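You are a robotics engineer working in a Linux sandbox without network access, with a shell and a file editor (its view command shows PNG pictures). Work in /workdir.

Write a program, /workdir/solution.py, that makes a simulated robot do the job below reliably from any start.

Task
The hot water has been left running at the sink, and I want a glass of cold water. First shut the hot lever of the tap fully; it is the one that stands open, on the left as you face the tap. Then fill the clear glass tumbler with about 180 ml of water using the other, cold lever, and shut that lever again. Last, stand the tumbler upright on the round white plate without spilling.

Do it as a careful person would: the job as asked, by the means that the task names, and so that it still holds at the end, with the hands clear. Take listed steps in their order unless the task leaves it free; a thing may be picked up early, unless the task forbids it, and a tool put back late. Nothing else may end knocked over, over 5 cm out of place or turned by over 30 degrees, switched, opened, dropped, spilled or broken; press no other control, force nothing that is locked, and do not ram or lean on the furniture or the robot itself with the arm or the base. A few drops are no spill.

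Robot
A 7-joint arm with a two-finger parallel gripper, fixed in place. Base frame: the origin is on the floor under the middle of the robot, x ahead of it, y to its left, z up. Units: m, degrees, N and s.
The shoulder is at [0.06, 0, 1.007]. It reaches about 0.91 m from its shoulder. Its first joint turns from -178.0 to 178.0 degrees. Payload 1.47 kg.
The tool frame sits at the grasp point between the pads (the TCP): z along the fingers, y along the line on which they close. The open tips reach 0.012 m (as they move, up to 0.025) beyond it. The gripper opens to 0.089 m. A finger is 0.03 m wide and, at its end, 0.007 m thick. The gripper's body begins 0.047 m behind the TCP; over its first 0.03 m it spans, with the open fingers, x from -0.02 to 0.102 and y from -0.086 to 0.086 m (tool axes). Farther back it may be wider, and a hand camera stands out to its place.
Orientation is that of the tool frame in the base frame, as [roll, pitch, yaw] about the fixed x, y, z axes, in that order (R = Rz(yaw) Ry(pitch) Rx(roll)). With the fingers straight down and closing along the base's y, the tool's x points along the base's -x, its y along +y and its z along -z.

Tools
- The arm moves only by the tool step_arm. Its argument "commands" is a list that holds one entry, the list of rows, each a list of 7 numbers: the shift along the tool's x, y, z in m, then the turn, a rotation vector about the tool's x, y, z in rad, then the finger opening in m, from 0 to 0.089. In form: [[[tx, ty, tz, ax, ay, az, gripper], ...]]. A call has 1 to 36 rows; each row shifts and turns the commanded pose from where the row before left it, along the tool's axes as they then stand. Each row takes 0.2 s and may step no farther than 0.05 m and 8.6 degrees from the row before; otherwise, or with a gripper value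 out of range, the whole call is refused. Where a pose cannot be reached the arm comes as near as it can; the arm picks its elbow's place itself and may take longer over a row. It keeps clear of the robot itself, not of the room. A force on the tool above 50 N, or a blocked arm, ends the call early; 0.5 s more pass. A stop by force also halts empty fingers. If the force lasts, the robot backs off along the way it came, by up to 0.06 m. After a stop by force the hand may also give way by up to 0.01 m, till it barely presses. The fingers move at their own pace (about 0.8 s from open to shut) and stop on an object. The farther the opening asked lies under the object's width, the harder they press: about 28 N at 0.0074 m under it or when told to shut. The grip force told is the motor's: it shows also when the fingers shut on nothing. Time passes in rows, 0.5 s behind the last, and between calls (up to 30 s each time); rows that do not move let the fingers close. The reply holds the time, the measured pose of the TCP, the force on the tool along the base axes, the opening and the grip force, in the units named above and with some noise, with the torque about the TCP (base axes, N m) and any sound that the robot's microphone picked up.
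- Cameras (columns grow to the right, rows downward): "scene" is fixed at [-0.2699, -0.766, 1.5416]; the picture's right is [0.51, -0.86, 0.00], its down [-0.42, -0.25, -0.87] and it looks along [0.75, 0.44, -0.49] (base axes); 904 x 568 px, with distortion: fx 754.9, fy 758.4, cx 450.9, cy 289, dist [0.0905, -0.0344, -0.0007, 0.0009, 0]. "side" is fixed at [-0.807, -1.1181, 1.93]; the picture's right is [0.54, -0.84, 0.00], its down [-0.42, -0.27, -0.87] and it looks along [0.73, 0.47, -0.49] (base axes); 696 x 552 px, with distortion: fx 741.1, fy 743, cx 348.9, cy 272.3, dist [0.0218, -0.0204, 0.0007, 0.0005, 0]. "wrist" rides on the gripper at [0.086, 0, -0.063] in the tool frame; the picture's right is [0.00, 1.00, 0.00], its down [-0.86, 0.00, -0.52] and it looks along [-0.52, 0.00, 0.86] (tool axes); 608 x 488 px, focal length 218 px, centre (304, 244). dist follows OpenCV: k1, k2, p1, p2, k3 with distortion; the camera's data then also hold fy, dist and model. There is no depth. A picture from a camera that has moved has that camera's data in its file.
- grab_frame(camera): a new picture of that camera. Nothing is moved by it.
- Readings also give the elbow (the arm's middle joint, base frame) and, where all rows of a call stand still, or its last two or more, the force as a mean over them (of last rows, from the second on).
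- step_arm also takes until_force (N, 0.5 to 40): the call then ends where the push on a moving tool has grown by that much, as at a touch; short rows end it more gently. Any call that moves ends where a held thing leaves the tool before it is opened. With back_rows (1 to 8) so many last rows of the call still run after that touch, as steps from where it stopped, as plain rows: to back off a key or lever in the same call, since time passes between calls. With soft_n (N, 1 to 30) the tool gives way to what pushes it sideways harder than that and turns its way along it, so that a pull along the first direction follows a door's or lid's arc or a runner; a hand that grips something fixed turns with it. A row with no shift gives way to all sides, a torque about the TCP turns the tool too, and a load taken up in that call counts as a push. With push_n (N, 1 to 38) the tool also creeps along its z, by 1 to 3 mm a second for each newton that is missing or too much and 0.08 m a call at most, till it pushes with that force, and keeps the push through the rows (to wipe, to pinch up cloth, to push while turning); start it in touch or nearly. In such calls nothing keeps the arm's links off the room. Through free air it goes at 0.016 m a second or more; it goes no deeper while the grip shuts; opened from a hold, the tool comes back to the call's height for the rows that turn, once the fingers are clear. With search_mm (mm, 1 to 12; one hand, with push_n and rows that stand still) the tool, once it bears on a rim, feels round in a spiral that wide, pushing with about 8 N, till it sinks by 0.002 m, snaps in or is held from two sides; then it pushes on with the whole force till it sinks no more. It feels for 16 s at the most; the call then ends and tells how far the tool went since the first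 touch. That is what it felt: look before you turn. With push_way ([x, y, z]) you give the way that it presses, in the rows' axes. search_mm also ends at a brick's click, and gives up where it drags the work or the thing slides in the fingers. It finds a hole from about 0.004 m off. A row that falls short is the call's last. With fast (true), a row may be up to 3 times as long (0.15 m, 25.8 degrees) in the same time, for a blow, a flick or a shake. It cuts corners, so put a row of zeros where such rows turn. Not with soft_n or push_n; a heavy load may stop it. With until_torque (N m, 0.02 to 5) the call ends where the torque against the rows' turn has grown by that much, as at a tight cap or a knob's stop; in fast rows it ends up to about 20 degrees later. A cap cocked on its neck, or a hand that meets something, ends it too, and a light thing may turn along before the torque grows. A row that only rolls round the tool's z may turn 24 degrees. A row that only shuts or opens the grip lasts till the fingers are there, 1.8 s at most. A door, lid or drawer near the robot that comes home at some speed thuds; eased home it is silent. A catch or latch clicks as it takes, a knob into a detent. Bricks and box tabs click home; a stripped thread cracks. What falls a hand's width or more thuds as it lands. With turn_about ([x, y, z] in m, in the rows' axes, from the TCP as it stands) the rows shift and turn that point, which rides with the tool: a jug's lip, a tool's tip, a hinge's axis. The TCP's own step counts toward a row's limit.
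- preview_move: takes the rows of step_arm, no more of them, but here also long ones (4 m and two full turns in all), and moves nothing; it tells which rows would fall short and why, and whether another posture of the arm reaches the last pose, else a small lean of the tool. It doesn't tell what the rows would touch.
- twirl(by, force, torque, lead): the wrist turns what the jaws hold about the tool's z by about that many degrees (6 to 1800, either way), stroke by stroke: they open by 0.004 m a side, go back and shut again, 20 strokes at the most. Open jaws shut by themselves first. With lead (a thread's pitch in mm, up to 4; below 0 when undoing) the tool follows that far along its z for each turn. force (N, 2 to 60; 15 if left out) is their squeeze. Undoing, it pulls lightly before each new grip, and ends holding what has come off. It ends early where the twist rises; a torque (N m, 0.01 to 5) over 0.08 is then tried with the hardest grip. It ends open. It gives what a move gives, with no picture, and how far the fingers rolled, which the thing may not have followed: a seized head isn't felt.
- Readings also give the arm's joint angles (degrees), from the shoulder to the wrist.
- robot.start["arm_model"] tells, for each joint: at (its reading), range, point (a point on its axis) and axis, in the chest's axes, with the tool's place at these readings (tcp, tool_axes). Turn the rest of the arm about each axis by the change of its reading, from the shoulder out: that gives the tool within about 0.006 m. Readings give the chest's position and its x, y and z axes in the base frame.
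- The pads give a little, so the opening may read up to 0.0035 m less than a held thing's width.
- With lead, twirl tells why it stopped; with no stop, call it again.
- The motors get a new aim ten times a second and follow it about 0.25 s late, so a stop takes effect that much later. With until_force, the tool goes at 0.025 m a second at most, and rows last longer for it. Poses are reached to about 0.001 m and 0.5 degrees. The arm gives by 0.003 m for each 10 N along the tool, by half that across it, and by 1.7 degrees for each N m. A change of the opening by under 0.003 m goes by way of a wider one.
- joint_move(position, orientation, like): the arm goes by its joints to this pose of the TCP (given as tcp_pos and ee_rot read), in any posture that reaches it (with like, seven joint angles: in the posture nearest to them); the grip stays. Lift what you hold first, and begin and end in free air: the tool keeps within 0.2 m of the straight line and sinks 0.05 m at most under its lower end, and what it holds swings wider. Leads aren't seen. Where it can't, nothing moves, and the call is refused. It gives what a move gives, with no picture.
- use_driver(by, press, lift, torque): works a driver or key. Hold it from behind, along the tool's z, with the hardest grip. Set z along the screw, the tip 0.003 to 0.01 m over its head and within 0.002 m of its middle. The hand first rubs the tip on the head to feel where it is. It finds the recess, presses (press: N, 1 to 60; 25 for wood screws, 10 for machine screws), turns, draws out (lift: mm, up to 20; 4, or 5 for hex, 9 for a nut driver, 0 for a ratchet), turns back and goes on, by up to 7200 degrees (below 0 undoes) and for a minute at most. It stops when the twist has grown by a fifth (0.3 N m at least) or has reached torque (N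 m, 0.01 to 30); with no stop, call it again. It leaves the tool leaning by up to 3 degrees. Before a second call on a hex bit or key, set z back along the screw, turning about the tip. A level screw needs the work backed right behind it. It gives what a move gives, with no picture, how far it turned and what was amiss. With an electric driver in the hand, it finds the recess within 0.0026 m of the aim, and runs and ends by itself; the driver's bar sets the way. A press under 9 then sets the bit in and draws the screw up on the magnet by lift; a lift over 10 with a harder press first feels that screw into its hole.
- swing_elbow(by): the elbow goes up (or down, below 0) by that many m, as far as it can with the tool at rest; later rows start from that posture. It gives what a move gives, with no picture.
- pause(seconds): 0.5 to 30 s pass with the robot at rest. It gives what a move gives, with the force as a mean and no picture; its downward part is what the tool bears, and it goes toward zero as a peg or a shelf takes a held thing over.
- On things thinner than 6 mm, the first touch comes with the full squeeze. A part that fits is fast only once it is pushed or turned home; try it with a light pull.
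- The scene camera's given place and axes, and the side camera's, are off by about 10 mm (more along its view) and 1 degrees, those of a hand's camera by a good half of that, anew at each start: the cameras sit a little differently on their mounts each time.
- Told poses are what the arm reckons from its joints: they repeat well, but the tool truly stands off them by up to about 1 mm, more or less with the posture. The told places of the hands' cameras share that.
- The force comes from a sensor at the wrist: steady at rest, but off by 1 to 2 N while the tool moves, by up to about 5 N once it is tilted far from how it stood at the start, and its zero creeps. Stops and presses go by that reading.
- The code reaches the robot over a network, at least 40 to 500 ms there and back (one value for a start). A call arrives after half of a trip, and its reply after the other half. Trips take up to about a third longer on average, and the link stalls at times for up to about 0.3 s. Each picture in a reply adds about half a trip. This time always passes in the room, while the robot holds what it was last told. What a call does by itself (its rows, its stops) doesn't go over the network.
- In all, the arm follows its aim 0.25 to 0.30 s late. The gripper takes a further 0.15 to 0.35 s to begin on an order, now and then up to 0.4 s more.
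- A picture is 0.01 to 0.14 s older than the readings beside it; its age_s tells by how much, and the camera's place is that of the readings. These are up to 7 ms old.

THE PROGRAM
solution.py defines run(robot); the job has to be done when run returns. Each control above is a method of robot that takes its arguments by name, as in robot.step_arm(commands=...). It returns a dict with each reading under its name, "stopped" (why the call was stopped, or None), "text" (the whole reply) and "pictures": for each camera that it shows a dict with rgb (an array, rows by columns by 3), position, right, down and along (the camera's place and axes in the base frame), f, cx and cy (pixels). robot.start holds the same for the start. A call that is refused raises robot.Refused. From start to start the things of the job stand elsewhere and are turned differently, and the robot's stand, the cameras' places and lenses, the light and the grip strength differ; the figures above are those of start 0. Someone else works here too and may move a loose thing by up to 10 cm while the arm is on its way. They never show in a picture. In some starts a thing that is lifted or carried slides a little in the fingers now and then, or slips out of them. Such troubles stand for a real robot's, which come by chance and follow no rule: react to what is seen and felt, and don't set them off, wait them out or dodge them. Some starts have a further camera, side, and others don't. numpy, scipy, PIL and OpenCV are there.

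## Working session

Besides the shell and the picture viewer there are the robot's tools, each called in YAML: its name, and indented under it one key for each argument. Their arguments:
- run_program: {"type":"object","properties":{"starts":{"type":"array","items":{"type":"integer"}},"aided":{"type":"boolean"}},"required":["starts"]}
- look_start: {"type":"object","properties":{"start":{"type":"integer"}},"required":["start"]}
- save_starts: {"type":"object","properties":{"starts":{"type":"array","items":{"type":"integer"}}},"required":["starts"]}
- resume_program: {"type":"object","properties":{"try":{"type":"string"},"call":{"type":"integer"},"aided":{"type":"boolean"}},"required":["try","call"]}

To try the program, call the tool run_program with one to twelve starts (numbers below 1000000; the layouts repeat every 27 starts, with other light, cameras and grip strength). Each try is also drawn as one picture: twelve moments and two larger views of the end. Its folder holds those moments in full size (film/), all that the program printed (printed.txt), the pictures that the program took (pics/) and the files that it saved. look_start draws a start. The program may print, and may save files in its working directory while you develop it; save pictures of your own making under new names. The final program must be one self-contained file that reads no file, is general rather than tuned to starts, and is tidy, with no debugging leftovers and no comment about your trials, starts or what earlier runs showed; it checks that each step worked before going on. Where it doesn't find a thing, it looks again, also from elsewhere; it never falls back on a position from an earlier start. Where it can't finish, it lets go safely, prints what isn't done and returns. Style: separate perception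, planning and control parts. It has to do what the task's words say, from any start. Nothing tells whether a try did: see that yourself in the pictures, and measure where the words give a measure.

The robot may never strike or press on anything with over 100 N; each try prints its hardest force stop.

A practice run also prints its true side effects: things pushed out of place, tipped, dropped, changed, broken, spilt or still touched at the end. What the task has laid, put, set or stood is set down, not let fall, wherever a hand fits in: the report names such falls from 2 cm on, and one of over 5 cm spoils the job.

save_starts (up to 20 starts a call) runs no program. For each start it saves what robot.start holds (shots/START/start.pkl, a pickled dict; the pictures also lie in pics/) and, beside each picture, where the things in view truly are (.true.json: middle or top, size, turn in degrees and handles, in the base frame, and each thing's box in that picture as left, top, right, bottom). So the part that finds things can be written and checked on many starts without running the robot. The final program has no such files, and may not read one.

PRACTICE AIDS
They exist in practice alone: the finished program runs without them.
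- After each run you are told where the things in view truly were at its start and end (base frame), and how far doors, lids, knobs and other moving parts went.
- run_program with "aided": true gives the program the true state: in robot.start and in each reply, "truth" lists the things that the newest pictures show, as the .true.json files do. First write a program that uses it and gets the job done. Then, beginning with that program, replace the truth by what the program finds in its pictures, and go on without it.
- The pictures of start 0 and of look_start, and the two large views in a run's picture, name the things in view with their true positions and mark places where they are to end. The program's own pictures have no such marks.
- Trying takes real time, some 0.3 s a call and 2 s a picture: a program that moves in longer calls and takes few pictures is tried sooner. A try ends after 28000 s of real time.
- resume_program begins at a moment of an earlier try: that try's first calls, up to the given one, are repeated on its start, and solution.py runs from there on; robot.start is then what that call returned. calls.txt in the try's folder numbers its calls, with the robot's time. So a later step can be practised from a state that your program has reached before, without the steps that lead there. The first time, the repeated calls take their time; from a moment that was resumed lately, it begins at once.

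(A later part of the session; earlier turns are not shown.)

run_program:
  starts: [0,2,5,7,9,11,13,20,22,24]
  aided: true

```text
start 0: the program ran to its end; ended at 281 s after 144 calls; force stops 0; side effects: none; picture: runs/007_start0/film.png
truly, at the start (base frame, m): hot tap middle [0.454, -0.634, 0.977], turned to 60.0 degrees (shut 0.0, open 85.0); tumbler middle [0.481, -0.141, 0.96], turned -45.0 degrees; plate top [0.776, -0.303, 0.92], turned 91.0 degrees; twin lever tap spout middle [0.361, -0.631, 1.141], turned to 0.0 degrees (shut 0.0, open 60.0)
truly, at the end (base frame, m): hot tap middle [0.466, -0.647, 0.987], turned to 0.0 degrees (shut 0.0, open 85.0); tumbler middle [0.776, -0.304, 0.966], turned -78.0 degrees; plate top [0.776, -0.303, 0.92], turned 91.0 degrees; side plate middle [0.776, -0.303, 0.924], turned 91.0 degrees; left sink stopper middle [0.491, -0.613, 0.93], turned -135.0 degrees; lamp switch middle [0.754, 0.054, 0.945], slid to -0.0 (shut 0.0, open 0.003); table lamp middle [0.778, 0.078, 1.049], turned -45.0 degrees
truly, parts that move: hot tap turns from 0 (shut) to 85 (open) degrees: 60 at the start, 0 to 60 on the way, 0 at the end; twin lever tap spout turns from 0 (shut) to 60 (open) degrees: 0 at the start, 0 to 0 on the way, 0 at the end; cold tap turns from 0 (shut) to 85 (open) degrees: 0 at the start, 0 to 24.4 on the way, -0 at the end; lamp switch slides from 0 (shut) to 3 (open) mm: -0 at the start, -0 to -0 on the way, -0 at the end
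-0.16, 0.02] w 0.0403 0.1 q [-91  -1 -12 107  58  61 -90] None
jump 226.5 err [0.0017 0.2958] F [0.4, -1.5, -2.0] T [0.25, -0.18, 0.19] w 0.0403 0.0 q [ -64  -10    1  133   66   90 -126] None [86. 67.] [ -70.  -10.    7.  132.   66.   91. -126.] 0.5
pick2_far 230.3 err [0.0007 0.2561] F [0.52, -1.55, -1.69] T [0.21, -0.14, 0.21] w 0.0888 0.0 q [ -64  -10    1  132   66   90 -126] None [('hot ', 0.0), ('tumb', [0.481, -0.141, 0.96])]
pick2_near 234.1 err [0.0006 0.1693] F [0.47, -1.45, -1.6] T [0.21, -0.12, 0.22] w 0.0888 0.0 q [ -61   -3    3  137   69   83 -135] None [('hot ', 0.0), ('tumb', [0.481, -0.141, 0.96])]
pick2_in 239.7 err [0.0008 0.1693] F [0.49, -1.36, -1.53] T [0.18, -0.1, 0.2] w 0.0888 0.1 q [ -55   -4    8  139   76   76 -133] None [('hot ', 0.0), ('tumb', [0.481, -0.141, 0.96])]
tare 243.3 err [0.0008 0.1693] F [0.58, -1.34, -1.51] T [0.2, -0.12, 0.21] w 0.0888 0.0 q [ -55   -4    8  139   76   76 -133] None
pick2_up 248.2 err [0.0004 0.1968] F [0.37, -1.28, -5.92] T [0.22, -0.14, 0.21] w 0.0777 27.8 q [ -62   -8   13  137   76   79 -128] None [('hot ', 0.0), ('tumb', [0.481, -0.141, 0.995])]
weigh 251.8 err [0.0004 0.1968] F [0.39, -1.34, -5.97] T [0.24, -0.15, 0.19] w 0.0777 27.8 q [ -62   -8   13  137   76   79 -128] None
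plate_over 259.6 err [0.0004 0.3135] F [0.34, -0.97, -6.2] T [0.16, -0.21, 0.15] w 0.0777 28.1 q [ -43   41   14   74   74   46 -104] None [('hot ', 0.0), ('tumb', [0.776, -0.303, 1.002])]
down 266.5 err [0. 0.] F [0.6, -1.8, -3.7] T [0.21, -0.23, 0.17] w 0.0777 28.3 q [ -43   44   15   75   76   45 -109] stopped in row 11: the force on the tool changed by as much as was asked; the commanded pose now lies on the row's line, as far along as the tool got [ 0.0004 -0.0007 -0.0003]
plate_open 269.9 err [1.000e-04 1.059e-01] F [0.24, -1.4, -1.91] T [0.18, -0.21, 0.19] w 0.0888 0.0 q [ -43   44   15   75   76   45 -109] None [('hot ', 0.0), ('tumb', [0.776, -0.304, 0.966])]
plate_near 274.6 err [0.0005 0.    ] F [0.23, -1.16, -2.06] T [0.17, -0.24, 0.16] w 0.0888 0.2 q [ -50   37   15   85   78   50 -114] None [('hot ', 0.0), ('tumb', [0.776, -0.304, 0.966])]
plate_far 278.4 err [0.0003 0.    ] F [0.55, -1.25, -2.04] T [0.17, -0.23, 0.19] w 0.0888 0.1 q [ -51   30   13   85   74   54 -106] None [('hot ', 0.0), ('tumb', [0.776, -0.304, 0.966])]
end 280.5 err [0.0003 0.0349] F [0.57, -1.19, -2.04] T [0.17, -0.22, 0.18] w 0.0888 0.1 q [ -51   30   13   85   74   54 -106] None [('hot ', 0.0), ('tumb', [0.776, -0.304, 0.966])]

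start 2: the program crashed; ended at 105 s after 72 calls; force stops 0; side effects: glass tipped; glass was dropped, not set down; picture: runs/007_start2/film.png
truly, at the start (base frame, m): hot tap middle [0.819, -0.077, 0.977], turned to 60.0 degrees (shut 0.0, open 85.0); tumbler middle [0.49, 0.29, 0.96], turned 0.0 degrees; plate top [0.731, 0.367, 0.92], turned 90.0 degrees
truly, at the end (base frame, m): hot tap middle [0.837, -0.077, 0.987], turned to -0.0 degrees (shut 0.0, open 85.0); tumbler middle [0.533, -0.115, 0.782], turned -156.0 degrees; plate top [0.731, 0.367, 0.92], turned 90.0 degrees; left sink stopper middle [0.831, 0.07, 0.93], turned -90.0 degrees; twin lever tap spout middle [0.752, -0.141, 1.141], turned to 0.0 degrees (shut 0.0, open 60.0); cold tap middle [0.829, -0.205, 0.985], turned to 24.1 degrees (shut 0.0, open 85.0); side plate middle [0.731, 0.367, 0.924], turned 90.0 degrees
truly, parts that move: hot tap turns from 0 (shut) to 85 (open) degrees: 60 at the start, -0 to 60 on the way, -0 at the end; twin lever tap spout turns from 0 (shut) to 60 (open) degrees: 0 at the start, 0 to 0 on the way, 0 at the end; cold tap turns from 0 (shut) to 85 (open) degrees: 0 at the start, 0 to 24.1 on the way, 24.1 at the end; lamp switch slides from 0 (shut) to 3 (open) mm: -0 at the start, -0 to -0 on the way, -0 at the end
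75. -120.] 1.27
pick_far 74.6 err [0.0007 0.218 ] F [0.15, 0.26, 0.25] T [-0.05, 0.02, 0.03] w 0.0889 0.0 q [ -20  -15   19  138   82   74 -120] None [('hot ', -0.0), ('tumb', [0.556, 0.244, 0.96])]
MOVED
pick_far 79.0 err [0.0002 0.1722] F [0.12, 0.27, 0.31] T [-0.04, 0.01, 0.01] w 0.0889 0.0 q [ -22   -1   16  124   76   76 -120] None [('hot ', -0.0), ('tumb', [0.556, 0.244, 0.96])]
pick_near 81.8 err [0.0006 0.1995] F [0.19, 0.28, 0.21] T [-0.07, 0.01, 0.02] w 0.0889 0.1 q [ -20    6   18  127   79   69 -130] None [('hot ', -0.0), ('tumb', [0.556, 0.244, 0.96])]
pick_in 86.1 err [0.0004 0.218 ] F [0.16, 0.25, 0.14] T [-0.04, 0.0, 0.01] w 0.0889 0.1 q [ -15    9   22  125   84   62 -128] None [('hot ', -0.0), ('tumb', [0.556, 0.244, 0.96])]
tare 88.8 err [0.0004 0.218 ] F [0.16, 0.24, 0.1] T [-0.06, 0.0, -0.02] w 0.0889 0.0 q [ -15    9   22  125   84   62 -128] None
pick_up 93.1 err [0.0004 0.2303] F [0.09, 0.34, -2.55] T [-0.01, -0.01, -0.02] w 0.0766 28.0 q [ -15    5   21  124   82   63 -124] None [('hot ', -0.0), ('tumb', [0.556, 0.244, 0.994])]
weigh 95.8 err [0.0003 0.2303] F [0.1, 0.29, -2.56] T [-0.04, 0.0, 0.01] w 0.0766 27.6 q [ -15    5   21  124   82   63 -124] None
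fill0 100.4 err [0.0023 0.2   ] F [0.29, 0.48, 0.35] T [-0.08, 0.02, -0.04] w 0.0598 0.1 q [ -24   -8   10  137   92   57 -125] None [('hot ', -0.0), ('tumb', [0.546, -0.109, 0.782]), ('cold', 24.1)]
w0 105.1 err [0.0023 0.2   ] F [0.33, 0.49, 0.4] T [-0.07, 0.04, 0.0] w 0.0598 0.1 q [ -24   -8   10  137   92   57 -125] None
Traceback (most recent call last):
  File "solution.py", line 565, in run
    a.follow(a.glide(ready,[under],0.1)+[under]*(10 if n else 12)+a.glide(under,[ready],0.1)); w=a.load(3); look(f'fill{n+1}',rest=False); print('ML',(w-w0)*102)
    ~~~~~~~~^^^^^^^^^^^^^^^^^^^^^^^^^^^^^^^^^^^^^^^^^^^^^^^^^^^^^^^^^^^^^^^^^^^^^^^^^^^^^^^^^
  File "solution.py", line 477, in follow
    self.reading = self.robot.step_arm(commands=[rows], **guards)
                   ~~~~~~~~~~~~~~~~~~~^^^^^^^^^^^^^^^^^^^^^^^^^^^
Refused: row 1 steps farther than a row can; nothing moved

start 5: the program ran to its end; ended at 295 s after 160 calls; force stops 0; side effects: spilled 8 ml or g; glass was dropped, not set down; tumbler was let fall 15 cm into its place; picture: runs/007_start5/film.png
truly, at the start (base frame, m): hot tap middle [0.563, 0.525, 0.977], turned to 60.0 degrees (shut 0.0, open 85.0); tumbler middle [0.071, 0.552, 0.96], turned 45.0 degrees; plate top [0.149, 0.844, 0.92], turned 122.0 degrees
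truly, at the end (base frame, m): hot tap middle [0.576, 0.537, 0.987], turned to -0.0 degrees (shut 0.0, open 85.0); tumbler middle [0.359, 0.327, 0.79], turned -16.0 degrees; plate top [0.149, 0.844, 0.92], turned 122.0 degrees; side plate middle [0.149, 0.844, 0.924], turned 122.0 degrees; left sink stopper middle [0.403, 0.701, 0.93], turned -45.0 degrees; lamp switch middle [-0.125, 0.825, 0.945], slid to -0.0 (shut 0.0, open 0.003); table lamp middle [-0.148, 0.849, 1.049], turned 45.0 degrees
truly, parts that move: hot tap turns from 0 (shut) to 85 (open) degrees: 60 at the start, -0 to 60 on the way, -0 at the end; twin lever tap spout turns from 0 (shut) to 60 (open) degrees: 0 at the start, 0 to 0 on the way, 0 at the end; cold tap turns from 0 (shut) to 85 (open) degrees: 0 at the start, 0 to 21 on the way, 0.1 at the end; lamp switch slides from 0 (shut) to 3 (open) mm: -0 at the start, -0 to -0 on the way, -0 at the end
4, 0.9] T [-0.08, -0.13, -0.07] w 0.0405 0.0 q [  44   -9   14  132   82   69 -120] None [89. 69.] [  48.   -9.   10.  132.   82.   68. -120.] 0.65
pick2_far 236.9 err [0.0006 0.2044] F [-0.86, 0.41, 0.27] T [-0.05, -0.06, -0.05] w 0.0888 0.0 q [  44   -9   14  132   82   69 -120] None [('hot ', -0.0), ('tumb', [0.359, 0.327, 0.79])]
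MOVED
pick2_far 244.4 err [0.001  0.1086] F [-0.81, 0.52, 0.23] T [-0.05, -0.06, -0.03] w 0.0888 0.1 q [  22   16  -15  101   57  112 -131] None [('hot ', -0.0), ('tumb', [0.359, 0.327, 0.79]), ('cold', 0.1)]
pick2_near 248.4 err [0.0007 0.1086] F [-0.67, 0.48, 0.09] T [-0.03, -0.04, -0.03] w 0.0888 0.1 q [  23   20  -13  108   56  104 -139] None [('hot ', -0.0), ('tumb', [0.359, 0.327, 0.79]), ('cold', 0.1)]
pick2_in 253.2 err [0.0006 0.1086] F [-0.71, 0.37, 0.3] T [-0.04, -0.07, -0.05] w 0.0888 0.0 q [  27   14  -10  116   60   97 -137] None [('hot ', -0.0), ('tumb', [0.359, 0.327, 0.79]), ('cold', 0.1)]
tare 256.3 err [0.0006 0.1086] F [-0.72, 0.41, 0.23] T [-0.04, -0.05, -0.02] w 0.0888 0.1 q [  27   14  -10  116   60   97 -137] None
pick2_up 260.7 err [0.0004 0.2044] F [-0.62, 0.39, 0.18] T [-0.04, -0.05, -0.02] w 0.06 0.2 q [  27   11  -10  115   60   99 -133] None [('hot ', -0.0), ('tumb', [0.359, 0.327, 0.79]), ('cold', 0.1)]
weigh 263.8 err [0.0004 0.2044] F [-0.63, 0.47, 0.15] T [-0.03, -0.05, -0.03] w 0.06 0.0 q [  27   11  -10  115   60   99 -133] None
plate_over 275.1 err [0.0004 0.2454] F [-0.92, 0.46, 0.23] T [-0.04, -0.05, -0.11] w 0.06 0.0 q [ 80  49   9  61  83  10 -94] None [('hot ', -0.0), ('tumb', [0.359, 0.327, 0.79])]
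down 282.3 err [0.0005 0.2454] F [-1.0, 0.4, 0.1] T [-0.03, -0.05, -0.13] w 0.06 0.0 q [  77   54   15   60   93    8 -109] None [ 0.0004  0.0003 -0.0152]
plate_open 285.3 err [0.0005 0.2454] F [-0.98, 0.48, 0.24] T [-0.06, -0.06, -0.13] w 0.0888 0.0 q [  77   54   15   60   93    8 -109] None [('hot ', -0.0), ('tumb', [0.359, 0.327, 0.79])]
plate_near 289.4 err [0.0002 0.1739] F [-0.89, 0.48, 0.14] T [-0.03, -0.04, -0.11] w 0.0888 0.0 q [  71   40   17   79  117   12 -133] None [('hot ', -0.0), ('tumb', [0.359, 0.327, 0.79])]
plate_far 292.6 err [0.0003 0.2454] F [-0.85, 0.53, 0.21] T [-0.05, -0.05, -0.12] w 0.0888 0.1 q [  69   31   19   84  102   10 -116] None [('hot ', -0.0), ('tumb', [0.359, 0.327, 0.79])]
end 294.2 err [0.0003 0.2454] F [-0.83, 0.52, 0.28] T [-0.06, -0.05, -0.11] w 0.0888 0.1 q [  69   31   19   84  102   10 -116] None [('hot ', -0.0), ('tumb', [0.359, 0.327, 0.79])]

start 7: the program ran to its end; ended at 257 s after 160 calls; force stops 0; side effects: glass tipped; spilled 216 ml or g; something was spilt; picture: runs/007_start7/film.png
truly, at the start (base frame, m): hot tap middle [0.454, -0.563, 0.977], turned to 60.0 degrees (shut 0.0, open 85.0); tumbler middle [0.481, -0.071, 0.96], turned -45.0 degrees; plate top [0.781, -0.274, 0.92], turned 39.0 degrees; twin lever tap spout middle [0.362, -0.561, 1.141], turned to 0.0 degrees (shut 0.0, open 60.0); cold tap middle [0.377, -0.666, 0.987], turned to 0.0 degrees (shut 0.0, open 85.0)
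truly, at the end (base frame, m): hot tap middle [0.466, -0.575, 0.987], turned to 1.1 degrees (shut 0.0, open 85.0); tumbler middle [0.504, -0.127, 0.951], turned -108.0 degrees; plate top [0.781, -0.274, 0.92], turned 39.0 degrees; side plate middle [0.781, -0.274, 0.924], turned 39.0 degrees; left sink stopper middle [0.631, -0.403, 0.93], turned -135.0 degrees; lamp switch middle [0.754, 0.125, 0.945], slid to -0.0 (shut 0.0, open 0.003); twin lever tap spout middle [0.362, -0.561, 1.141], turned to 0.0 degrees (shut 0.0, open 60.0); table lamp middle [0.778, 0.149, 1.049], turned -45.0 degrees
truly, parts that move: hot tap turns from 0 (shut) to 85 (open) degrees: 60 at the start, 1.1 to 60 on the way, 1.1 at the end; twin lever tap spout turns from 0 (shut) to 60 (open) degrees: 0 at the start, 0 to 0 on the way, 0 at the end; cold tap turns from 0 (shut) to 85 (open) degrees: 0 at the start, 0 to 17 on the way, -0 at the end; lamp switch slides from 0 (shut) to 3 (open) mm: -0 at the start, -0 to -0 on the way, -0 at the end
 -87] None
jump 208.2 err [0.0016 0.1965] F [0.0, 0.2, -1.0] T [0.06, -0.11, -0.01] w 0.0404 0.0 q [ -47  -30   -6  150   71   77 -119] None [80. 54.] [ -47.  -30.   -7.  151.   71.   77. -119.] 0.54
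pick2_far 211.7 err [0.0006 0.2821] F [-0.11, 0.18, -0.89] T [0.06, -0.13, -0.05] w 0.0888 0.0 q [ -47  -30   -6  151   71   77 -119] None [('hot ', 1.1), ('tumb', [0.456, -0.09, 0.952])]
MOVED
pick2_far 216.1 err [0.0005 0.2821] F [0.12, 0.4, -0.78] T [0.05, -0.09, -0.03] w 0.0888 0.0 q [ -50  -29  -11  150   66   81 -120] None [('hot ', 1.1), ('tumb', [0.456, -0.09, 0.952])]
pick2_near 218.8 err [2.000e-04 2.703e-01] F [-0.06, 0.33, -0.95] T [0.07, -0.12, -0.03] w 0.0888 0.0 q [ -46  -21  -10  155   73   74 -132] None [('hot ', 1.1), ('tumb', [0.456, -0.09, 0.952])]
pick2_in 223.2 err [0.0004 0.2821] F [0.45, 0.09, -0.82] T [0.07, -0.1, 0.01] w 0.0888 0.2 q [ -39  -19   -3  154   84   66 -131] None [('hot ', 1.1), ('tumb', [0.456, -0.09, 0.952])]
tare 226.0 err [0.0004 0.2821] F [0.41, 0.18, -0.8] T [0.05, -0.06, 0.02] w 0.0888 0.1 q [ -39  -19   -3  154   84   66 -131] None
pick2_up 229.8 err [0.0005 0.1058] F [-0.04, 0.52, -1.22] T [0.08, -0.13, -0.03] w 0.0595 0.0 q [ -39  -21   -3  153   82   67 -128] None [('hot ', 1.1), ('tumb', [0.457, -0.087, 0.952])]
weigh 232.6 err [0.0005 0.1215] F [0.1, 0.29, -1.31] T [0.06, -0.12, -0.05] w 0.0595 0.0 q [ -39  -21   -3  153   82   67 -128] None
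plate_over 240.0 err [0.0012 0.1987] F [0.03, 0.47, -0.84] T [0.0, -0.14, -0.07] w 0.0595 0.0 q [ -27   33    1   85   95   33 -111] None [('hot ', 1.1), ('tumb', [0.504, -0.127, 0.951])]
down 246.6 err [0.0013 0.2076] F [-0.2, 0.0, -0.9] T [0.01, -0.14, 0.01] w 0.0595 0.1 q [ -28   37    2   86  101   33 -119] None [-0.0007 -0.0003 -0.016 ]
plate_open 249.3 err [0.0013 0.2076] F [-0.23, 0.24, -0.76] T [0.0, -0.08, -0.02] w 0.0888 0.1 q [ -28   37    2   86  101   33 -119] None [('hot ', 1.1), ('tumb', [0.504, -0.127, 0.951])]
plate_near 252.8 err [0.0013 0.1103] F [0.0, 0.49, -1.03] T [-0.01, -0.15, -0.08] w 0.0888 0.1 q [ -32   28    2   99  104   38 -125] None [('hot ', 1.1), ('tumb', [0.504, -0.127, 0.951])]
plate_far 255.6 err [0.0013 0.2076] F [0.1, 0.44, -1.0] T [0.0, -0.14, -0.06] w 0.0888 0.0 q [ -32   19    0  101   95   39 -114] None [('hot ', 1.1), ('tumb', [0.504, -0.127, 0.951])]
end 256.9 err [0.0012 0.1103] F [0.21, 0.33, -0.97] T [0.01, -0.15, -0.03] w 0.0888 0.1 q [ -32   19    0  101   95   39 -114] None [('hot ', 1.1), ('tumb', [0.504, -0.127, 0.951])]

start 9: the program ran to its end; ended at 278 s after 150 calls; force stops 0; side effects: none; picture: runs/007_start9/film.png
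truly, at the start (base frame, m): hot tap middle [0.454, -0.634, 0.977], turned to 60.0 degrees (shut 0.0, open 85.0); tumbler middle [0.481, -0.141, 0.96], turned -45.0 degrees; plate top [0.794, -0.258, 0.92], turned 100.0 degrees; twin lever tap spout middle [0.362, -0.631, 1.141], turned to 0.0 degrees (shut 0.0, open 60.0)
truly, at the end (base frame, m): hot tap middle [0.467, -0.646, 0.987], turned to -0.0 degrees (shut 0.0, open 85.0); tumbler middle [0.794, -0.258, 0.966], turned -76.0 degrees; plate top [0.794, -0.258, 0.92], turned 100.0 degrees; side plate middle [0.794, -0.258, 0.924], turned 100.0 degrees; left sink stopper middle [0.614, -0.491, 0.93], turned -135.0 degrees; lamp switch middle [0.754, 0.055, 0.945], slid to -0.0 (shut 0.0, open 0.003); table lamp middle [0.778, 0.078, 1.049], turned -45.0 degrees
truly, parts that move: hot tap turns from 0 (shut) to 85 (open) degrees: 60 at the start, -0 to 60 on the way, -0 at the end; twin lever tap spout turns from 0 (shut) to 60 (open) degrees: 0 at the start, 0 to 0 on the way, 0 at the end; cold tap turns from 0 (shut) to 85 (open) degrees: 0 at the start, 0 to 17.6 on the way, -0 at the end; lamp switch slides from 0 (shut) to 3 (open) mm: -0 at the start, -0 to -0 on the way, -0 at the end
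[0.04, 0.07, 0.0] w 0.0406 0.0 q [-92  -1 -10 106  58  61 -90] None
jump 227.3 err [0.0016 0.2212] F [-0.5, 0.4, 0.0] T [0.03, -0.01, -0.05] w 0.0406 0.0 q [ -65  -10    3  132   66   91 -126] None [86. 71.] [ -72.  -10.    9.  132.   67.   92. -126.] 0.5
pick2_far 230.3 err [0.0006 0.15  ] F [-0.26, 0.27, 0.2] T [0.02, 0.01, -0.02] w 0.0889 0.2 q [ -65   -9    2  132   66   91 -126] None [('hot ', -0.0), ('tumb', [0.481, -0.141, 0.96])]
pick2_near 233.7 err [0.0005 0.15  ] F [-0.24, 0.33, 0.19] T [0.03, 0.02, -0.01] w 0.0889 0.0 q [ -62   -3    4  137   69   83 -135] None [('hot ', -0.0), ('tumb', [0.481, -0.141, 0.96])]
pick2_in 238.8 err [0.0005 0.15  ] F [-0.28, 0.48, 0.16] T [0.02, 0.0, -0.04] w 0.0889 0.0 q [ -57   -4    9  139   76   76 -133] None [('hot ', -0.0), ('tumb', [0.481, -0.141, 0.96])]
tare 242.1 err [0.0005 0.15  ] F [-0.22, 0.47, 0.2] T [0.01, 0.01, -0.03] w 0.0889 0.0 q [ -57   -4    9  139   76   76 -133] None
pick2_up 247.1 err [0.0006 0.15  ] F [-0.37, 0.26, -4.34] T [0.03, 0.0, -0.02] w 0.0772 26.6 q [ -63   -8   14  137   76   79 -128] None [('hot ', -0.0), ('tumb', [0.481, -0.141, 0.994])]
weigh 250.4 err [0.0006 0.15  ] F [-0.36, 0.22, -4.35] T [0.03, 0.01, -0.01] w 0.0772 26.3 q [ -63   -8   14  137   76   79 -128] None
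plate_over 258.6 err [0.0009 0.1769] F [-0.44, 0.35, -4.03] T [0.01, 0.06, -0.01] w 0.0772 26.9 q [ -40   42   16   74   73   45 -104] None [('hot ', -0.0), ('tumb', [0.794, -0.258, 1.001])]
down 265.0 err [0. 0.] F [-0.7, 0.2, -2.3] T [0.02, 0.04, -0.03] w 0.0772 26.5 q [ -41   44   17   75   75   44 -108] stopped in row 11: the force on the tool changed by as much as was asked; the commanded pose now lies on the row's line, as far along as the tool got [-0.0001  0.0001  0.0001]
plate_open 268.2 err [0.0001 0.    ] F [-0.21, 0.27, 0.59] T [0.0, 0.08, 0.0] w 0.0889 0.0 q [ -41   44   17   75   75   44 -108] None [('hot ', -0.0), ('tumb', [0.794, -0.258, 0.966])]
plate_near 272.6 err [0.0007 0.    ] F [-0.34, 0.47, 0.55] T [-0.01, 0.06, -0.04] w 0.0889 0.0 q [ -48   37   17   85   78   49 -114] None [('hot ', -0.0), ('tumb', [0.794, -0.258, 0.966])]
plate_far 275.9 err [0.0006 0.    ] F [-0.28, 0.32, 0.55] T [0.0, 0.07, -0.01] w 0.0889 0.1 q [ -49   30   16   85   74   53 -105] None [('hot ', -0.0), ('tumb', [0.794, -0.258, 0.966])]
end 277.7 err [0.0005 0.    ] F [-0.28, 0.39, 0.61] T [-0.01, 0.08, -0.02] w 0.0889 0.0 q [ -49   30   16   85   74   53 -105] None [('hot ', -0.0), ('tumb', [0.794, -0.258, 0.966])]

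start 11: the program ran to its end; ended at 246 s after 147 calls; force stops 0; side effects: none; picture: runs/007_start11/film.png
truly, at the start (base frame, m): hot tap middle [0.634, 0.525, 0.977], turned to 60.0 degrees (shut 0.0, open 85.0); tumbler middle [0.142, 0.552, 0.96], turned 45.0 degrees; plate top [0.292, 0.781, 0.92], turned 9.0 degrees
truly, at the end (base frame, m): hot tap middle [0.647, 0.537, 0.987], turned to -0.0 degrees (shut 0.0, open 85.0); tumbler middle [0.292, 0.781, 0.966], turned 22.0 degrees; plate top [0.292, 0.781, 0.92], turned 9.0 degrees; side plate middle [0.292, 0.781, 0.924], turned 9.0 degrees; left sink stopper middle [0.627, 0.548, 0.93], turned -45.0 degrees; twin lever tap spout middle [0.632, 0.432, 1.141], turned to 0.0 degrees (shut 0.0, open 60.0); lamp switch middle [-0.054, 0.825, 0.945], slid to -0.0 (shut 0.0, open 0.003); table lamp middle [-0.078, 0.849, 1.049], turned 45.0 degrees
truly, parts that move: hot tap turns from 0 (shut) to 85 (open) degrees: 60 at the start, -0 to 60 on the way, -0 at the end; twin lever tap spout turns from 0 (shut) to 60 (open) degrees: 0 at the start, 0 to 0 on the way, 0 at the end; cold tap turns from 0 (shut) to 85 (open) degrees: 0 at the start, 0 to 22 on the way, 0.1 at the end; lamp switch slides from 0 (shut) to 3 (open) mm: -0 at the start, -0 to -0 on the way, -0 at the end
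.7] T [-0.08, 0.12, 0.18] w 0.0403 0.0 q [ 28 -15 -19 122  52  41 -76] None
jump 201.1 err [0.0011 0.3138] F [-0.1, 0.0, 0.5] T [-0.04, -0.01, 0.04] w 0.0403 0.0 q [  59    7  -12  115   72   83 -121] None [97. 73.] [  62.    7.  -14.  115.   72.   84. -121.] 0.54
pick2_far 204.8 err [2.00e-04 2.27e-01] F [-0.25, -0.1, 0.58] T [-0.04, -0.02, 0.03] w 0.0888 0.0 q [  59    7  -12  115   72   84 -121] None [('hot ', -0.0), ('tumb', [0.142, 0.552, 0.96])]
pick2_near 207.8 err [0.0005 0.1881] F [-0.19, -0.03, 0.54] T [-0.04, -0.02, 0.05] w 0.0888 0.0 q [  60   13   -9  118   76   79 -130] None [('hot ', -0.0), ('tumb', [0.142, 0.552, 0.96])]
pick2_in 212.5 err [0.0003 0.1881] F [-0.37, -0.07, 0.48] T [-0.04, -0.03, 0.02] w 0.0888 0.1 q [  64   14   -5  118   80   72 -129] None [('hot ', -0.0), ('tumb', [0.142, 0.552, 0.96])]
tare 215.5 err [0.0004 0.1881] F [-0.36, -0.12, 0.54] T [-0.03, -0.01, 0.02] w 0.0888 0.0 q [  64   14   -5  118   80   72 -129] None
pick2_up 219.9 err [0.0008 0.1621] F [-0.39, -0.1, -4.07] T [-0.03, -0.01, 0.02] w 0.0781 27.2 q [  64   10   -5  117   79   73 -124] None [('hot ', -0.0), ('tumb', [0.142, 0.552, 0.995])]
weigh 222.9 err [0.0008 0.1621] F [-0.35, -0.09, -4.12] T [-0.03, -0.01, 0.01] w 0.0781 28.6 q [  64   10   -5  117   79   73 -124] None
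plate_over 229.1 err [0.0008 0.1072] F [0.0, -0.3, -3.68] T [-0.12, -0.01, 0.07] w 0.0781 28.1 q [ 67  50  -7  58  84  55 -99] None [('hot ', -0.0), ('tumb', [0.292, 0.782, 1.001])]
down 234.7 err [0. 0.] F [0.3, 0.2, -1.9] T [-0.05, -0.04, 0.1] w 0.0781 28.3 q [  68   52   -9   60   88   55 -103] stopped in row 11: the force on the tool changed by as much as was asked; the commanded pose now lies on the row's line, as far along as the tool got [0.0005 0.     0.0003]
plate_open 237.4 err [0.  0.1] F [-0.06, -0.05, 0.81] T [-0.09, 0.0, 0.07] w 0.0888 0.2 q [  68   52   -9   60   88   55 -103] None [('hot ', -0.0), ('tumb', [0.292, 0.781, 0.966])]
plate_near 241.2 err [0.0004 0.1   ] F [0.12, -0.14, 0.85] T [-0.13, -0.01, 0.09] w 0.0888 0.1 q [  63   44   -8   73   88   59 -110] None [('hot ', -0.0), ('tumb', [0.292, 0.781, 0.966])]
plate_far 244.2 err [0.0005 0.1   ] F [0.03, 0.0, 0.53] T [-0.06, 0.02, 0.1] w 0.0888 0.0 q [  62   38   -9   73   83   61 -102] None [('hot ', -0.0), ('tumb', [0.292, 0.781, 0.966])]
end 245.7 err [0.0005 0.1   ] F [0.04, -0.05, 0.59] T [-0.08, 0.01, 0.09] w 0.0888 0.1 q [  62   38   -9   73   83   61 -102] None [('hot ', -0.0), ('tumb', [0.292, 0.781, 0.966])]

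start 13: the program ran to its end; ended at 238 s after 148 calls; force stops 0; side effects: none; picture: runs/007_start13/film.png
truly, at the start (base frame, m): hot tap middle [0.819, 0.023, 0.977], turned to 60.0 degrees (shut 0.0, open 85.0); tumbler middle [0.49, 0.39, 0.96], turned 0.0 degrees; plate top [0.781, 0.413, 0.92], turned -25.0 degrees
truly, at the end (base frame, m): hot tap middle [0.837, 0.023, 0.987], turned to 0.1 degrees (shut 0.0, open 85.0); tumbler middle [0.782, 0.413, 0.966], turned -28.0 degrees; plate top [0.781, 0.413, 0.92], turned -25.0 degrees; side plate middle [0.781, 0.413, 0.924], turned -25.0 degrees; left sink stopper middle [0.831, 0.128, 0.93], turned -90.0 degrees; twin lever tap spout middle [0.752, -0.041, 1.141], turned to -0.0 degrees (shut 0.0, open 60.0); lamp switch middle [0.545, 0.722, 0.945], slid to -0.0 (shut 0.0, open 0.003)
truly, parts that move: hot tap turns from 0 (shut) to 85 (open) degrees: 60 at the start, 0.1 to 60 on the way, 0.1 at the end; twin lever tap spout turns from 0 (shut) to 60 (open) degrees: 0 at the start, 0 to 0 on the way, -0 at the end; cold tap turns from 0 (shut) to 85 (open) degrees: 0 at the start, 0 to 23.9 on the way, -0 at the end; lamp switch slides from 0 (shut) to 3 (open) mm: -0 at the start, -0 to -0 on the way, -0 at the end
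.8, -0.1, 0.8] T [-0.01, 0.02, 0.01] w 0.0403 0.1 q [-15 -25 -14 132  47  35 -69] None
jump 194.6 err [0.0003 0.1891] F [-1.1, -0.2, -0.5] T [0.08, -0.07, -0.14] w 0.0403 0.0 q [  28   -4  -14  128   81   64 -119] None [87. 60.] [  31.   -4.  -16.  128.   81.   64. -119.] 0.6
pick2_far 197.9 err [0.0004 0.1891] F [-0.9, -0.28, -0.26] T [0.03, -0.06, -0.12] w 0.0885 0.0 q [  28   -4  -14  128   81   64 -119] None [('hot ', 0.1), ('tumb', [0.491, 0.39, 0.96])]
pick2_near 200.6 err [0.0002 0.1891] F [-0.98, -0.29, -0.23] T [0.04, -0.05, -0.1] w 0.0885 0.1 q [  29    5  -12  129   89   63 -130] None [('hot ', 0.1), ('tumb', [0.491, 0.39, 0.96])]
pick2_in 205.0 err [0.0007 0.1891] F [-0.94, -0.4, -0.5] T [0.08, -0.06, -0.12] w 0.0885 0.0 q [  33    9   -8  124   94   57 -129] None [('hot ', 0.1), ('tumb', [0.491, 0.39, 0.96])]
tare 207.7 err [0.0007 0.1891] F [-1.0, -0.37, -0.37] T [0.04, -0.07, -0.15] w 0.0885 0.0 q [  33    9   -8  124   94   57 -129] None
pick2_up 211.9 err [0.0009 0.0925] F [-1.1, -0.1, -4.98] T [0.01, -0.06, -0.13] w 0.0787 28.0 q [  33    6   -8  123   91   56 -124] None [('hot ', 0.1), ('tumb', [0.492, 0.39, 0.994])]
weigh 214.7 err [0.0009 0.0925] F [-1.05, -0.12, -5.05] T [0.01, -0.06, -0.13] w 0.0787 28.3 q [  33    6   -8  123   91   56 -124] None
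plate_over 220.8 err [0.0007 0.2423] F [-0.85, -0.39, -4.74] T [0.01, -0.05, -0.08] w 0.0787 27.8 q [ 32  47 -12  65  94  38 -99] None [('hot ', 0.1), ('tumb', [0.782, 0.413, 1.001])]
down 226.9 err [0. 0.] F [-0.8, -0.4, -2.1] T [0.04, 0.0, -0.09] w 0.0787 27.7 q [  31   49  -10   66   97   37 -104] stopped in row 11: the force on the tool changed by as much as was asked; the commanded pose now lies on the row's line, as far along as the tool got [0.0001 0.0001 0.0001]
plate_open 229.5 err [0. 0.] F [-0.74, -0.33, 0.01] T [0.03, -0.05, -0.05] w 0.0889 0.1 q [  31   49  -10   66   97   37 -104] None [('hot ', 0.1), ('tumb', [0.782, 0.413, 0.966])]
plate_near 233.8 err [0.0009 0.    ] F [-0.84, -0.01, 0.12] T [-0.03, -0.03, -0.11] w 0.0889 0.0 q [  28   38   -9   83  101   40 -114] None [('hot ', 0.1), ('tumb', [0.782, 0.413, 0.966])]
plate_far 236.4 err [0.001 0.   ] F [-0.87, -0.59, 0.1] T [0.0, -0.05, -0.07] w 0.0889 0.1 q [  28   30  -11   85   93   41 -105] None [('hot ', 0.1), ('tumb', [0.782, 0.413, 0.966])]
end 237.7 err [0.0009 0.    ] F [-0.8, -0.61, 0.1] T [0.0, -0.03, -0.02] w 0.0889 0.0 q [  28   30  -11   85   93   41 -105] None [('hot ', 0.1), ('tumb', [0.782, 0.413, 0.966])]

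start 20: the program ran to its end; ended at 246 s after 147 calls; force stops 0; side effects: none; picture: runs/007_start20/film.png
truly, at the start (base frame, m): hot tap middle [0.819, -0.077, 0.977], turned to 60.0 degrees (shut 0.0, open 85.0); tumbler middle [0.49, 0.29, 0.96], turned 0.0 degrees; plate top [0.832, 0.263, 0.92], turned 0.0 degrees
truly, at the end (base frame, m): hot tap middle [0.837, -0.077, 0.987], turned to 0.0 degrees (shut 0.0, open 85.0); tumbler middle [0.832, 0.263, 0.966], turned -45.0 degrees; plate top [0.832, 0.263, 0.92], turned 0.0 degrees; side plate middle [0.832, 0.263, 0.924], turned 0.0 degrees; left sink stopper middle [0.831, 0.01, 0.93], turned -90.0 degrees; twin lever tap spout middle [0.752, -0.141, 1.141], turned to 0.0 degrees (shut 0.0, open 60.0); cold tap middle [0.837, -0.205, 0.987], turned to 0.1 degrees (shut 0.0, open 85.0)
truly, parts that move: hot tap turns from 0 (shut) to 85 (open) degrees: 60 at the start, 0 to 60 on the way, 0 at the end; twin lever tap spout turns from 0 (shut) to 60 (open) degrees: 0 at the start, 0 to 0 on the way, 0 at the end; cold tap turns from 0 (shut) to 85 (open) degrees: 0 at the start, 0 to 20.3 on the way, 0.1 at the end; lamp switch slides from 0 (shut) to 3 (open) mm: -0 at the start, -0 to -0 on the way, -0 at the end
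 0.04] w 0.04 0.0 q [-28 -11 -16 119  55  48 -82] None
jump 201.7 err [0.001  0.1485] F [0.8, 0.4, 0.4] T [-0.09, 0.04, 0.14] w 0.04 0.1 q [  -3    1    0  122   70   84 -123] None [94. 49.] [   8.    1.  -10.  122.   70.   85. -123.] 0.54
pick2_far 204.4 err [0.0004 0.1022] F [0.7, 0.06, 0.19] T [-0.06, 0.04, 0.1] w 0.0889 0.1 q [  -3    1    0  122   70   84 -122] None [('hot ', 0.0), ('tumb', [0.49, 0.291, 0.96])]
pick2_near 207.3 err [0.0003 0.0344] F [0.67, 0.5, 0.1] T [-0.06, 0.04, 0.12] w 0.0889 0.0 q [  -1    7    2  126   73   78 -132] None [('hot ', 0.0), ('tumb', [0.49, 0.291, 0.96])]
pick2_in 211.9 err [0.0006 0.0903] F [0.66, 0.03, 0.0] T [0.0, 0.05, 0.11] w 0.0889 0.1 q [   4    8    6  126   78   71 -130] None [('hot ', 0.0), ('tumb', [0.49, 0.291, 0.96])]
tare 214.9 err [0.0006 0.0903] F [0.66, -0.01, -0.06] T [-0.02, 0.05, 0.15] w 0.0889 0.1 q [   4    8    6  126   78   71 -130] None
pick2_up 219.3 err [0.0004 0.143 ] F [0.83, 0.17, -4.67] T [0.01, 0.06, 0.15] w 0.0783 28.0 q [   4    4    6  124   77   73 -125] None [('hot ', 0.0), ('tumb', [0.49, 0.291, 0.995])]
weigh 222.2 err [0.0003 0.143 ] F [0.89, 0.3, -4.63] T [-0.01, 0.05, 0.15] w 0.0783 28.2 q [   4    4    6  124   77   73 -125] None
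plate_over 229.5 err [0.0007 0.234 ] F [0.71, 0.23, -4.16] T [-0.05, 0.07, 0.09] w 0.0783 27.9 q [  12   42    3   71   87   31 -102] None [('hot ', 0.0), ('tumb', [0.831, 0.263, 1.001])]
down 235.1 err [0. 0.] F [0.9, 0.1, -2.2] T [0.0, -0.02, 0.13] w 0.0783 27.5 q [  11   45    5   72   90   30 -108] stopped in row 11: the force on the tool changed by as much as was asked; the commanded pose now lies on the row's line, as far along as the tool got [ 0.0002 -0.     -0.    ]
plate_open 237.8 err [1.000e-04 1.414e-01] F [0.7, 0.16, -0.02] T [-0.01, 0.03, 0.09] w 0.0889 0.0 q [  11   45    5   71   90   30 -108] None [('hot ', 0.0), ('tumb', [0.832, 0.263, 0.966])]
plate_near 241.5 err [0.0005 0.1414] F [0.9, -0.09, 0.07] T [-0.03, 0.06, 0.12] w 0.0889 0.1 q [   5   34    7   87   96   34 -117] None [('hot ', 0.0), ('tumb', [0.832, 0.263, 0.966]), ('cold', 0.1)]
plate_far 244.4 err [0.0009 0.0349] F [0.75, -0.2, 0.02] T [-0.01, 0.05, 0.14] w 0.0889 0.1 q [   5   26    5   90   88   36 -106] None [('hot ', 0.0), ('tumb', [0.832, 0.263, 0.966]), ('cold', 0.1)]
end 245.8 err [0.0008 0.0349] F [0.84, -0.25, 0.08] T [-0.02, 0.07, 0.14] w 0.0889 0.1 q [   5   26    5   90   88   36 -106] None [('hot ', 0.0), ('tumb', [0.832, 0.263, 0.966]), ('cold', 0.1)]

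start 22: the program ran to its end; ended at 224 s after 149 calls; force stops 0; side effects: none; picture: runs/007_start22/film.png
truly, at the start (base frame, m): hot tap middle [0.454, -0.634, 0.977], turned to 60.0 degrees (shut 0.0, open 85.0); tumbler middle [0.481, -0.141, 0.96], turned -45.0 degrees; plate top [0.798, -0.227, 0.92], turned 134.0 degrees
truly, at the end (base frame, m): hot tap middle [0.467, -0.646, 0.987], turned to -0.0 degrees (shut 0.0, open 85.0); tumbler middle [0.798, -0.224, 0.966], turned -88.0 degrees; plate top [0.798, -0.227, 0.92], turned 134.0 degrees; side plate middle [0.798, -0.227, 0.924], turned 134.0 degrees; left sink stopper middle [0.613, -0.492, 0.93], turned -135.0 degrees; lamp switch middle [0.754, 0.055, 0.945], slid to -0.0 (shut 0.0, open 0.003); table lamp middle [0.778, 0.078, 1.049], turned -45.0 degrees
truly, parts that move: hot tap turns from 0 (shut) to 85 (open) degrees: 60 at the start, -0 to 60 on the way, -0 at the end; twin lever tap spout turns from 0 (shut) to 60 (open) degrees: 0 at the start, 0 to 0 on the way, -0 at the end; cold tap turns from 0 (shut) to 85 (open) degrees: 0 at the start, 0 to 27.9 on the way, 0.1 at the end; lamp switch slides from 0 (shut) to 3 (open) mm: -0 at the start, -0 to -0 on the way, -0 at the end; bread maker warm key slides from 0 (shut) to 2 (open) mm: -0 at the start, -0 to -0 on the way, -0 at the end
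7 ] F [0.4, -0.7, 1.1] T [0.14, 0.14, 0.05] w 0.04 0.2 q [-69  -1 -33 107  58  61 -89] None
jump 184.0 err [0.0022 0.016 ] F [0.7, -1.4, 1.1] T [0.03, 0.18, 0.23] w 0.04 0.1 q [ -43  -14  -14  137   77   66 -119] None [64. 73.] [ -48.  -14.   -9.  137.   78.   67. -119.] 0.47
pick2_far 187.4 err [0.0004 0.016 ] F [0.8, -1.45, 1.04] T [0.02, 0.2, 0.24] w 0.0888 0.2 q [ -43  -14  -14  137   77   66 -119] None [('hot ', -0.0), ('tumb', [0.532, -0.225, 0.96])]
pick2_near 190.0 err [0.0002 0.1013] F [0.89, -1.48, 1.15] T [0.03, 0.19, 0.28] w 0.0888 0.0 q [ -41   -5  -13  140   86   63 -131] None [('hot ', -0.0), ('tumb', [0.532, -0.225, 0.96])]
pick2_in 194.4 err [0.0004 0.1531] F [0.83, -1.36, 1.1] T [0.04, 0.18, 0.23] w 0.0888 0.1 q [ -36   -1   -9  136   93   57 -131] None [('hot ', -0.0), ('tumb', [0.532, -0.225, 0.96])]
tare 197.1 err [0.0004 0.1013] F [0.82, -1.35, 1.13] T [0.04, 0.17, 0.21] w 0.0888 0.0 q [ -36   -1   -9  136   93   57 -131] None
pick2_up 201.0 err [0.0003 0.1531] F [0.8, -1.44, -3.4] T [0.02, 0.18, 0.23] w 0.0773 27.3 q [ -35   -5   -9  134   90   57 -125] None [('hot ', -0.0), ('tumb', [0.532, -0.223, 0.995])]
weigh 203.7 err [0.0003 0.1531] F [0.83, -1.38, -3.39] T [0.01, 0.18, 0.23] w 0.0773 28.0 q [ -35   -5   -9  134   90   57 -125] None
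plate_over 209.4 err [0.0007 0.3298] F [0.78, -1.33, -3.3] T [0.05, 0.2, 0.23] w 0.0773 28.0 q [ -25   33    3   85   94   32 -110] None [('hot ', -0.0), ('tumb', [0.797, -0.223, 1.001])]
down 214.4 err [0. 0.] F [0.8, -1.6, -1.1] T [0.02, 0.13, 0.24] w 0.0773 27.6 q [ -25   36    4   85   99   32 -116] stopped in row 11: the force on the tool changed by as much as was asked; the commanded pose now lies on the row's line, as far along as the tool got [-0.0001 -0.0005  0.0003]
plate_open 216.9 err [0.  0.1] F [0.78, -1.37, 1.06] T [0.04, 0.17, 0.23] w 0.0888 0.0 q [ -25   36    4   85   99   32 -116] None [('hot ', -0.0), ('tumb', [0.798, -0.224, 0.966])]
plate_near 220.3 err [0.0006 0.1   ] F [0.87, -1.35, 1.09] T [0.04, 0.2, 0.23] w 0.0888 0.1 q [ -30   26    3   99  102   37 -122] None [('hot ', -0.0), ('tumb', [0.798, -0.224, 0.966])]
plate_far 222.9 err [0.0011 0.1   ] F [0.8, -1.37, 1.05] T [0.04, 0.19, 0.21] w 0.0888 0.0 q [ -30   18    2  100   93   38 -111] None [('hot ', -0.0), ('tumb', [0.798, -0.224, 0.966])]
end 224.1 err [0.0011 0.1   ] F [0.76, -1.34, 1.06] T [0.05, 0.17, 0.21] w 0.0888 0.1 q [ -30   18    2  100   93   38 -111] None [('hot ', -0.0), ('tumb', [0.798, -0.224, 0.966])]

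start 24: the program ran to its end; ended at 269 s after 151 calls; force stops 0; side effects: none; picture: runs/007_start24/film.png
truly, at the start (base frame, m): hot tap middle [0.595, -0.493, 0.977], turned to 60.0 degrees (shut 0.0, open 85.0); tumbler middle [0.622, 0.0, 0.96], turned -45.0 degrees; plate top [0.851, -0.117, 0.92], turned 128.0 degrees
truly, at the end (base frame, m): hot tap middle [0.608, -0.505, 0.987], turned to 0.1 degrees (shut 0.0, open 85.0); tumbler middle [0.851, -0.117, 0.966], turned -68.0 degrees; plate top [0.851, -0.117, 0.92], turned 128.0 degrees; side plate middle [0.851, -0.117, 0.924], turned 128.0 degrees; left sink stopper middle [0.769, -0.335, 0.93], turned -135.0 degrees; lamp switch middle [0.896, 0.196, 0.945], slid to -0.0 (shut 0.0, open 0.003); table lamp middle [0.919, 0.219, 1.049], turned -45.0 degrees; twin lever tap spout middle [0.503, -0.49, 1.141], turned to 0.0 degrees (shut 0.0, open 60.0)
truly, parts that move: hot tap turns from 0 (shut) to 85 (open) degrees: 60 at the start, 0.1 to 60 on the way, 0.1 at the end; twin lever tap spout turns from 0 (shut) to 60 (open) degrees: 0 at the start, 0 to 0 on the way, 0 at the end; cold tap turns from 0 (shut) to 85 (open) degrees: 0 at the start, 0 to 20.9 on the way, -0 at the end; lamp switch slides from 0 (shut) to 3 (open) mm: -0 at the start, -0 to -0 on the way, -0 at the end
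7] w 0.0395 0.0 q [-62 -31 -14 137  44  37 -67] None
jump 220.3 err [0.0014 0.1005] F [-0.4, -0.2, -0.4] T [0.05, -0.05, -0.01] w 0.0395 0.0 q [ -11   -7  -17  131   80   64 -119] None [90. 82.] [ -11.   -7.  -17.  131.   80.   64. -119.] 0.56
pick2_far 223.3 err [0.0006 0.1005] F [-0.17, -0.28, -0.3] T [0.05, -0.05, 0.01] w 0.0887 0.0 q [ -12   -8  -17  131   80   64 -119] None [('hot ', 0.1), ('tumb', [0.622, 0.001, 0.96])]
pick2_near 226.8 err [0.0006 0.1484] F [-0.21, -0.56, -0.41] T [0.06, -0.05, 0.04] w 0.0887 0.0 q [ -10    2  -16  133   88   63 -131] None [('hot ', 0.1), ('tumb', [0.622, 0.001, 0.96])]
pick2_in 231.9 err [0.0004 0.1484] F [-0.27, -0.8, -0.52] T [0.09, -0.07, 0.03] w 0.0887 0.1 q [  -6    6  -12  128   95   57 -130] None [('hot ', 0.1), ('tumb', [0.622, 0.001, 0.96])]
tare 235.1 err [0.0004 0.1484] F [-0.26, -0.69, -0.45] T [0.07, -0.07, 0.02] w 0.0887 0.0 q [  -6    6  -12  128   95   57 -130] None
pick2_up 239.8 err [0.0006 0.1102] F [-0.2, -0.34, -4.89] T [0.08, -0.07, 0.03] w 0.0788 24.1 q [  -6    2  -12  127   91   56 -124] None [('hot ', 0.1), ('tumb', [0.622, 0.001, 0.995])]
weigh 243.0 err [0.0006 0.1102] F [-0.22, -0.34, -4.84] T [0.05, -0.06, -0.01] w 0.0788 24.2 q [  -6    2  -12  127   91   56 -124] None
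plate_over 249.2 err [0.0006 0.1892] F [0.05, -0.18, -4.96] T [0.03, -0.07, 0.0] w 0.0788 23.6 q [  -6   39  -12   76   97   38 -105] None [('hot ', 0.1), ('tumb', [0.851, -0.117, 1.001])]
down 255.5 err [0. 0.] F [-0.1, -0.4, -2.3] T [-0.02, -0.09, 0.04] w 0.0788 24.5 q [  -7   42  -11   77  101   38 -110] stopped in row 11: the force on the tool changed by as much as was asked; the commanded pose now lies on the row's line, as far along as the tool got [ 0.0002 -0.0003 -0.    ]
plate_open 258.5 err [0.     0.1059] F [-0.17, -0.09, -0.65] T [0.03, -0.08, -0.01] w 0.0887 0.0 q [  -7   42  -11   77  101   38 -110] None [('hot ', 0.1), ('tumb', [0.851, -0.117, 0.966])]
plate_near 262.7 err [0.0006 0.1059] F [-0.03, -0.28, -0.39] T [0.02, -0.05, 0.02] w 0.0887 0.0 q [ -10   32  -11   92  104   41 -118] None [('hot ', 0.1), ('tumb', [0.851, -0.117, 0.966])]
plate_far 266.2 err [0.0005 0.1059] F [-0.19, -0.06, -0.57] T [0.03, -0.08, -0.02] w 0.0887 0.0 q [  -9   24  -13   94   95   41 -108] None [('hot ', 0.1), ('tumb', [0.851, -0.117, 0.966])]
end 268.0 err [0.0005 0.1059] F [-0.16, -0.05, -0.55] T [0.03, -0.1, -0.03] w 0.0887 0.0 q [  -9   24  -13   94   95   41 -108] None [('hot ', 0.1), ('tumb', [0.851, -0.117, 0.966])]
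```

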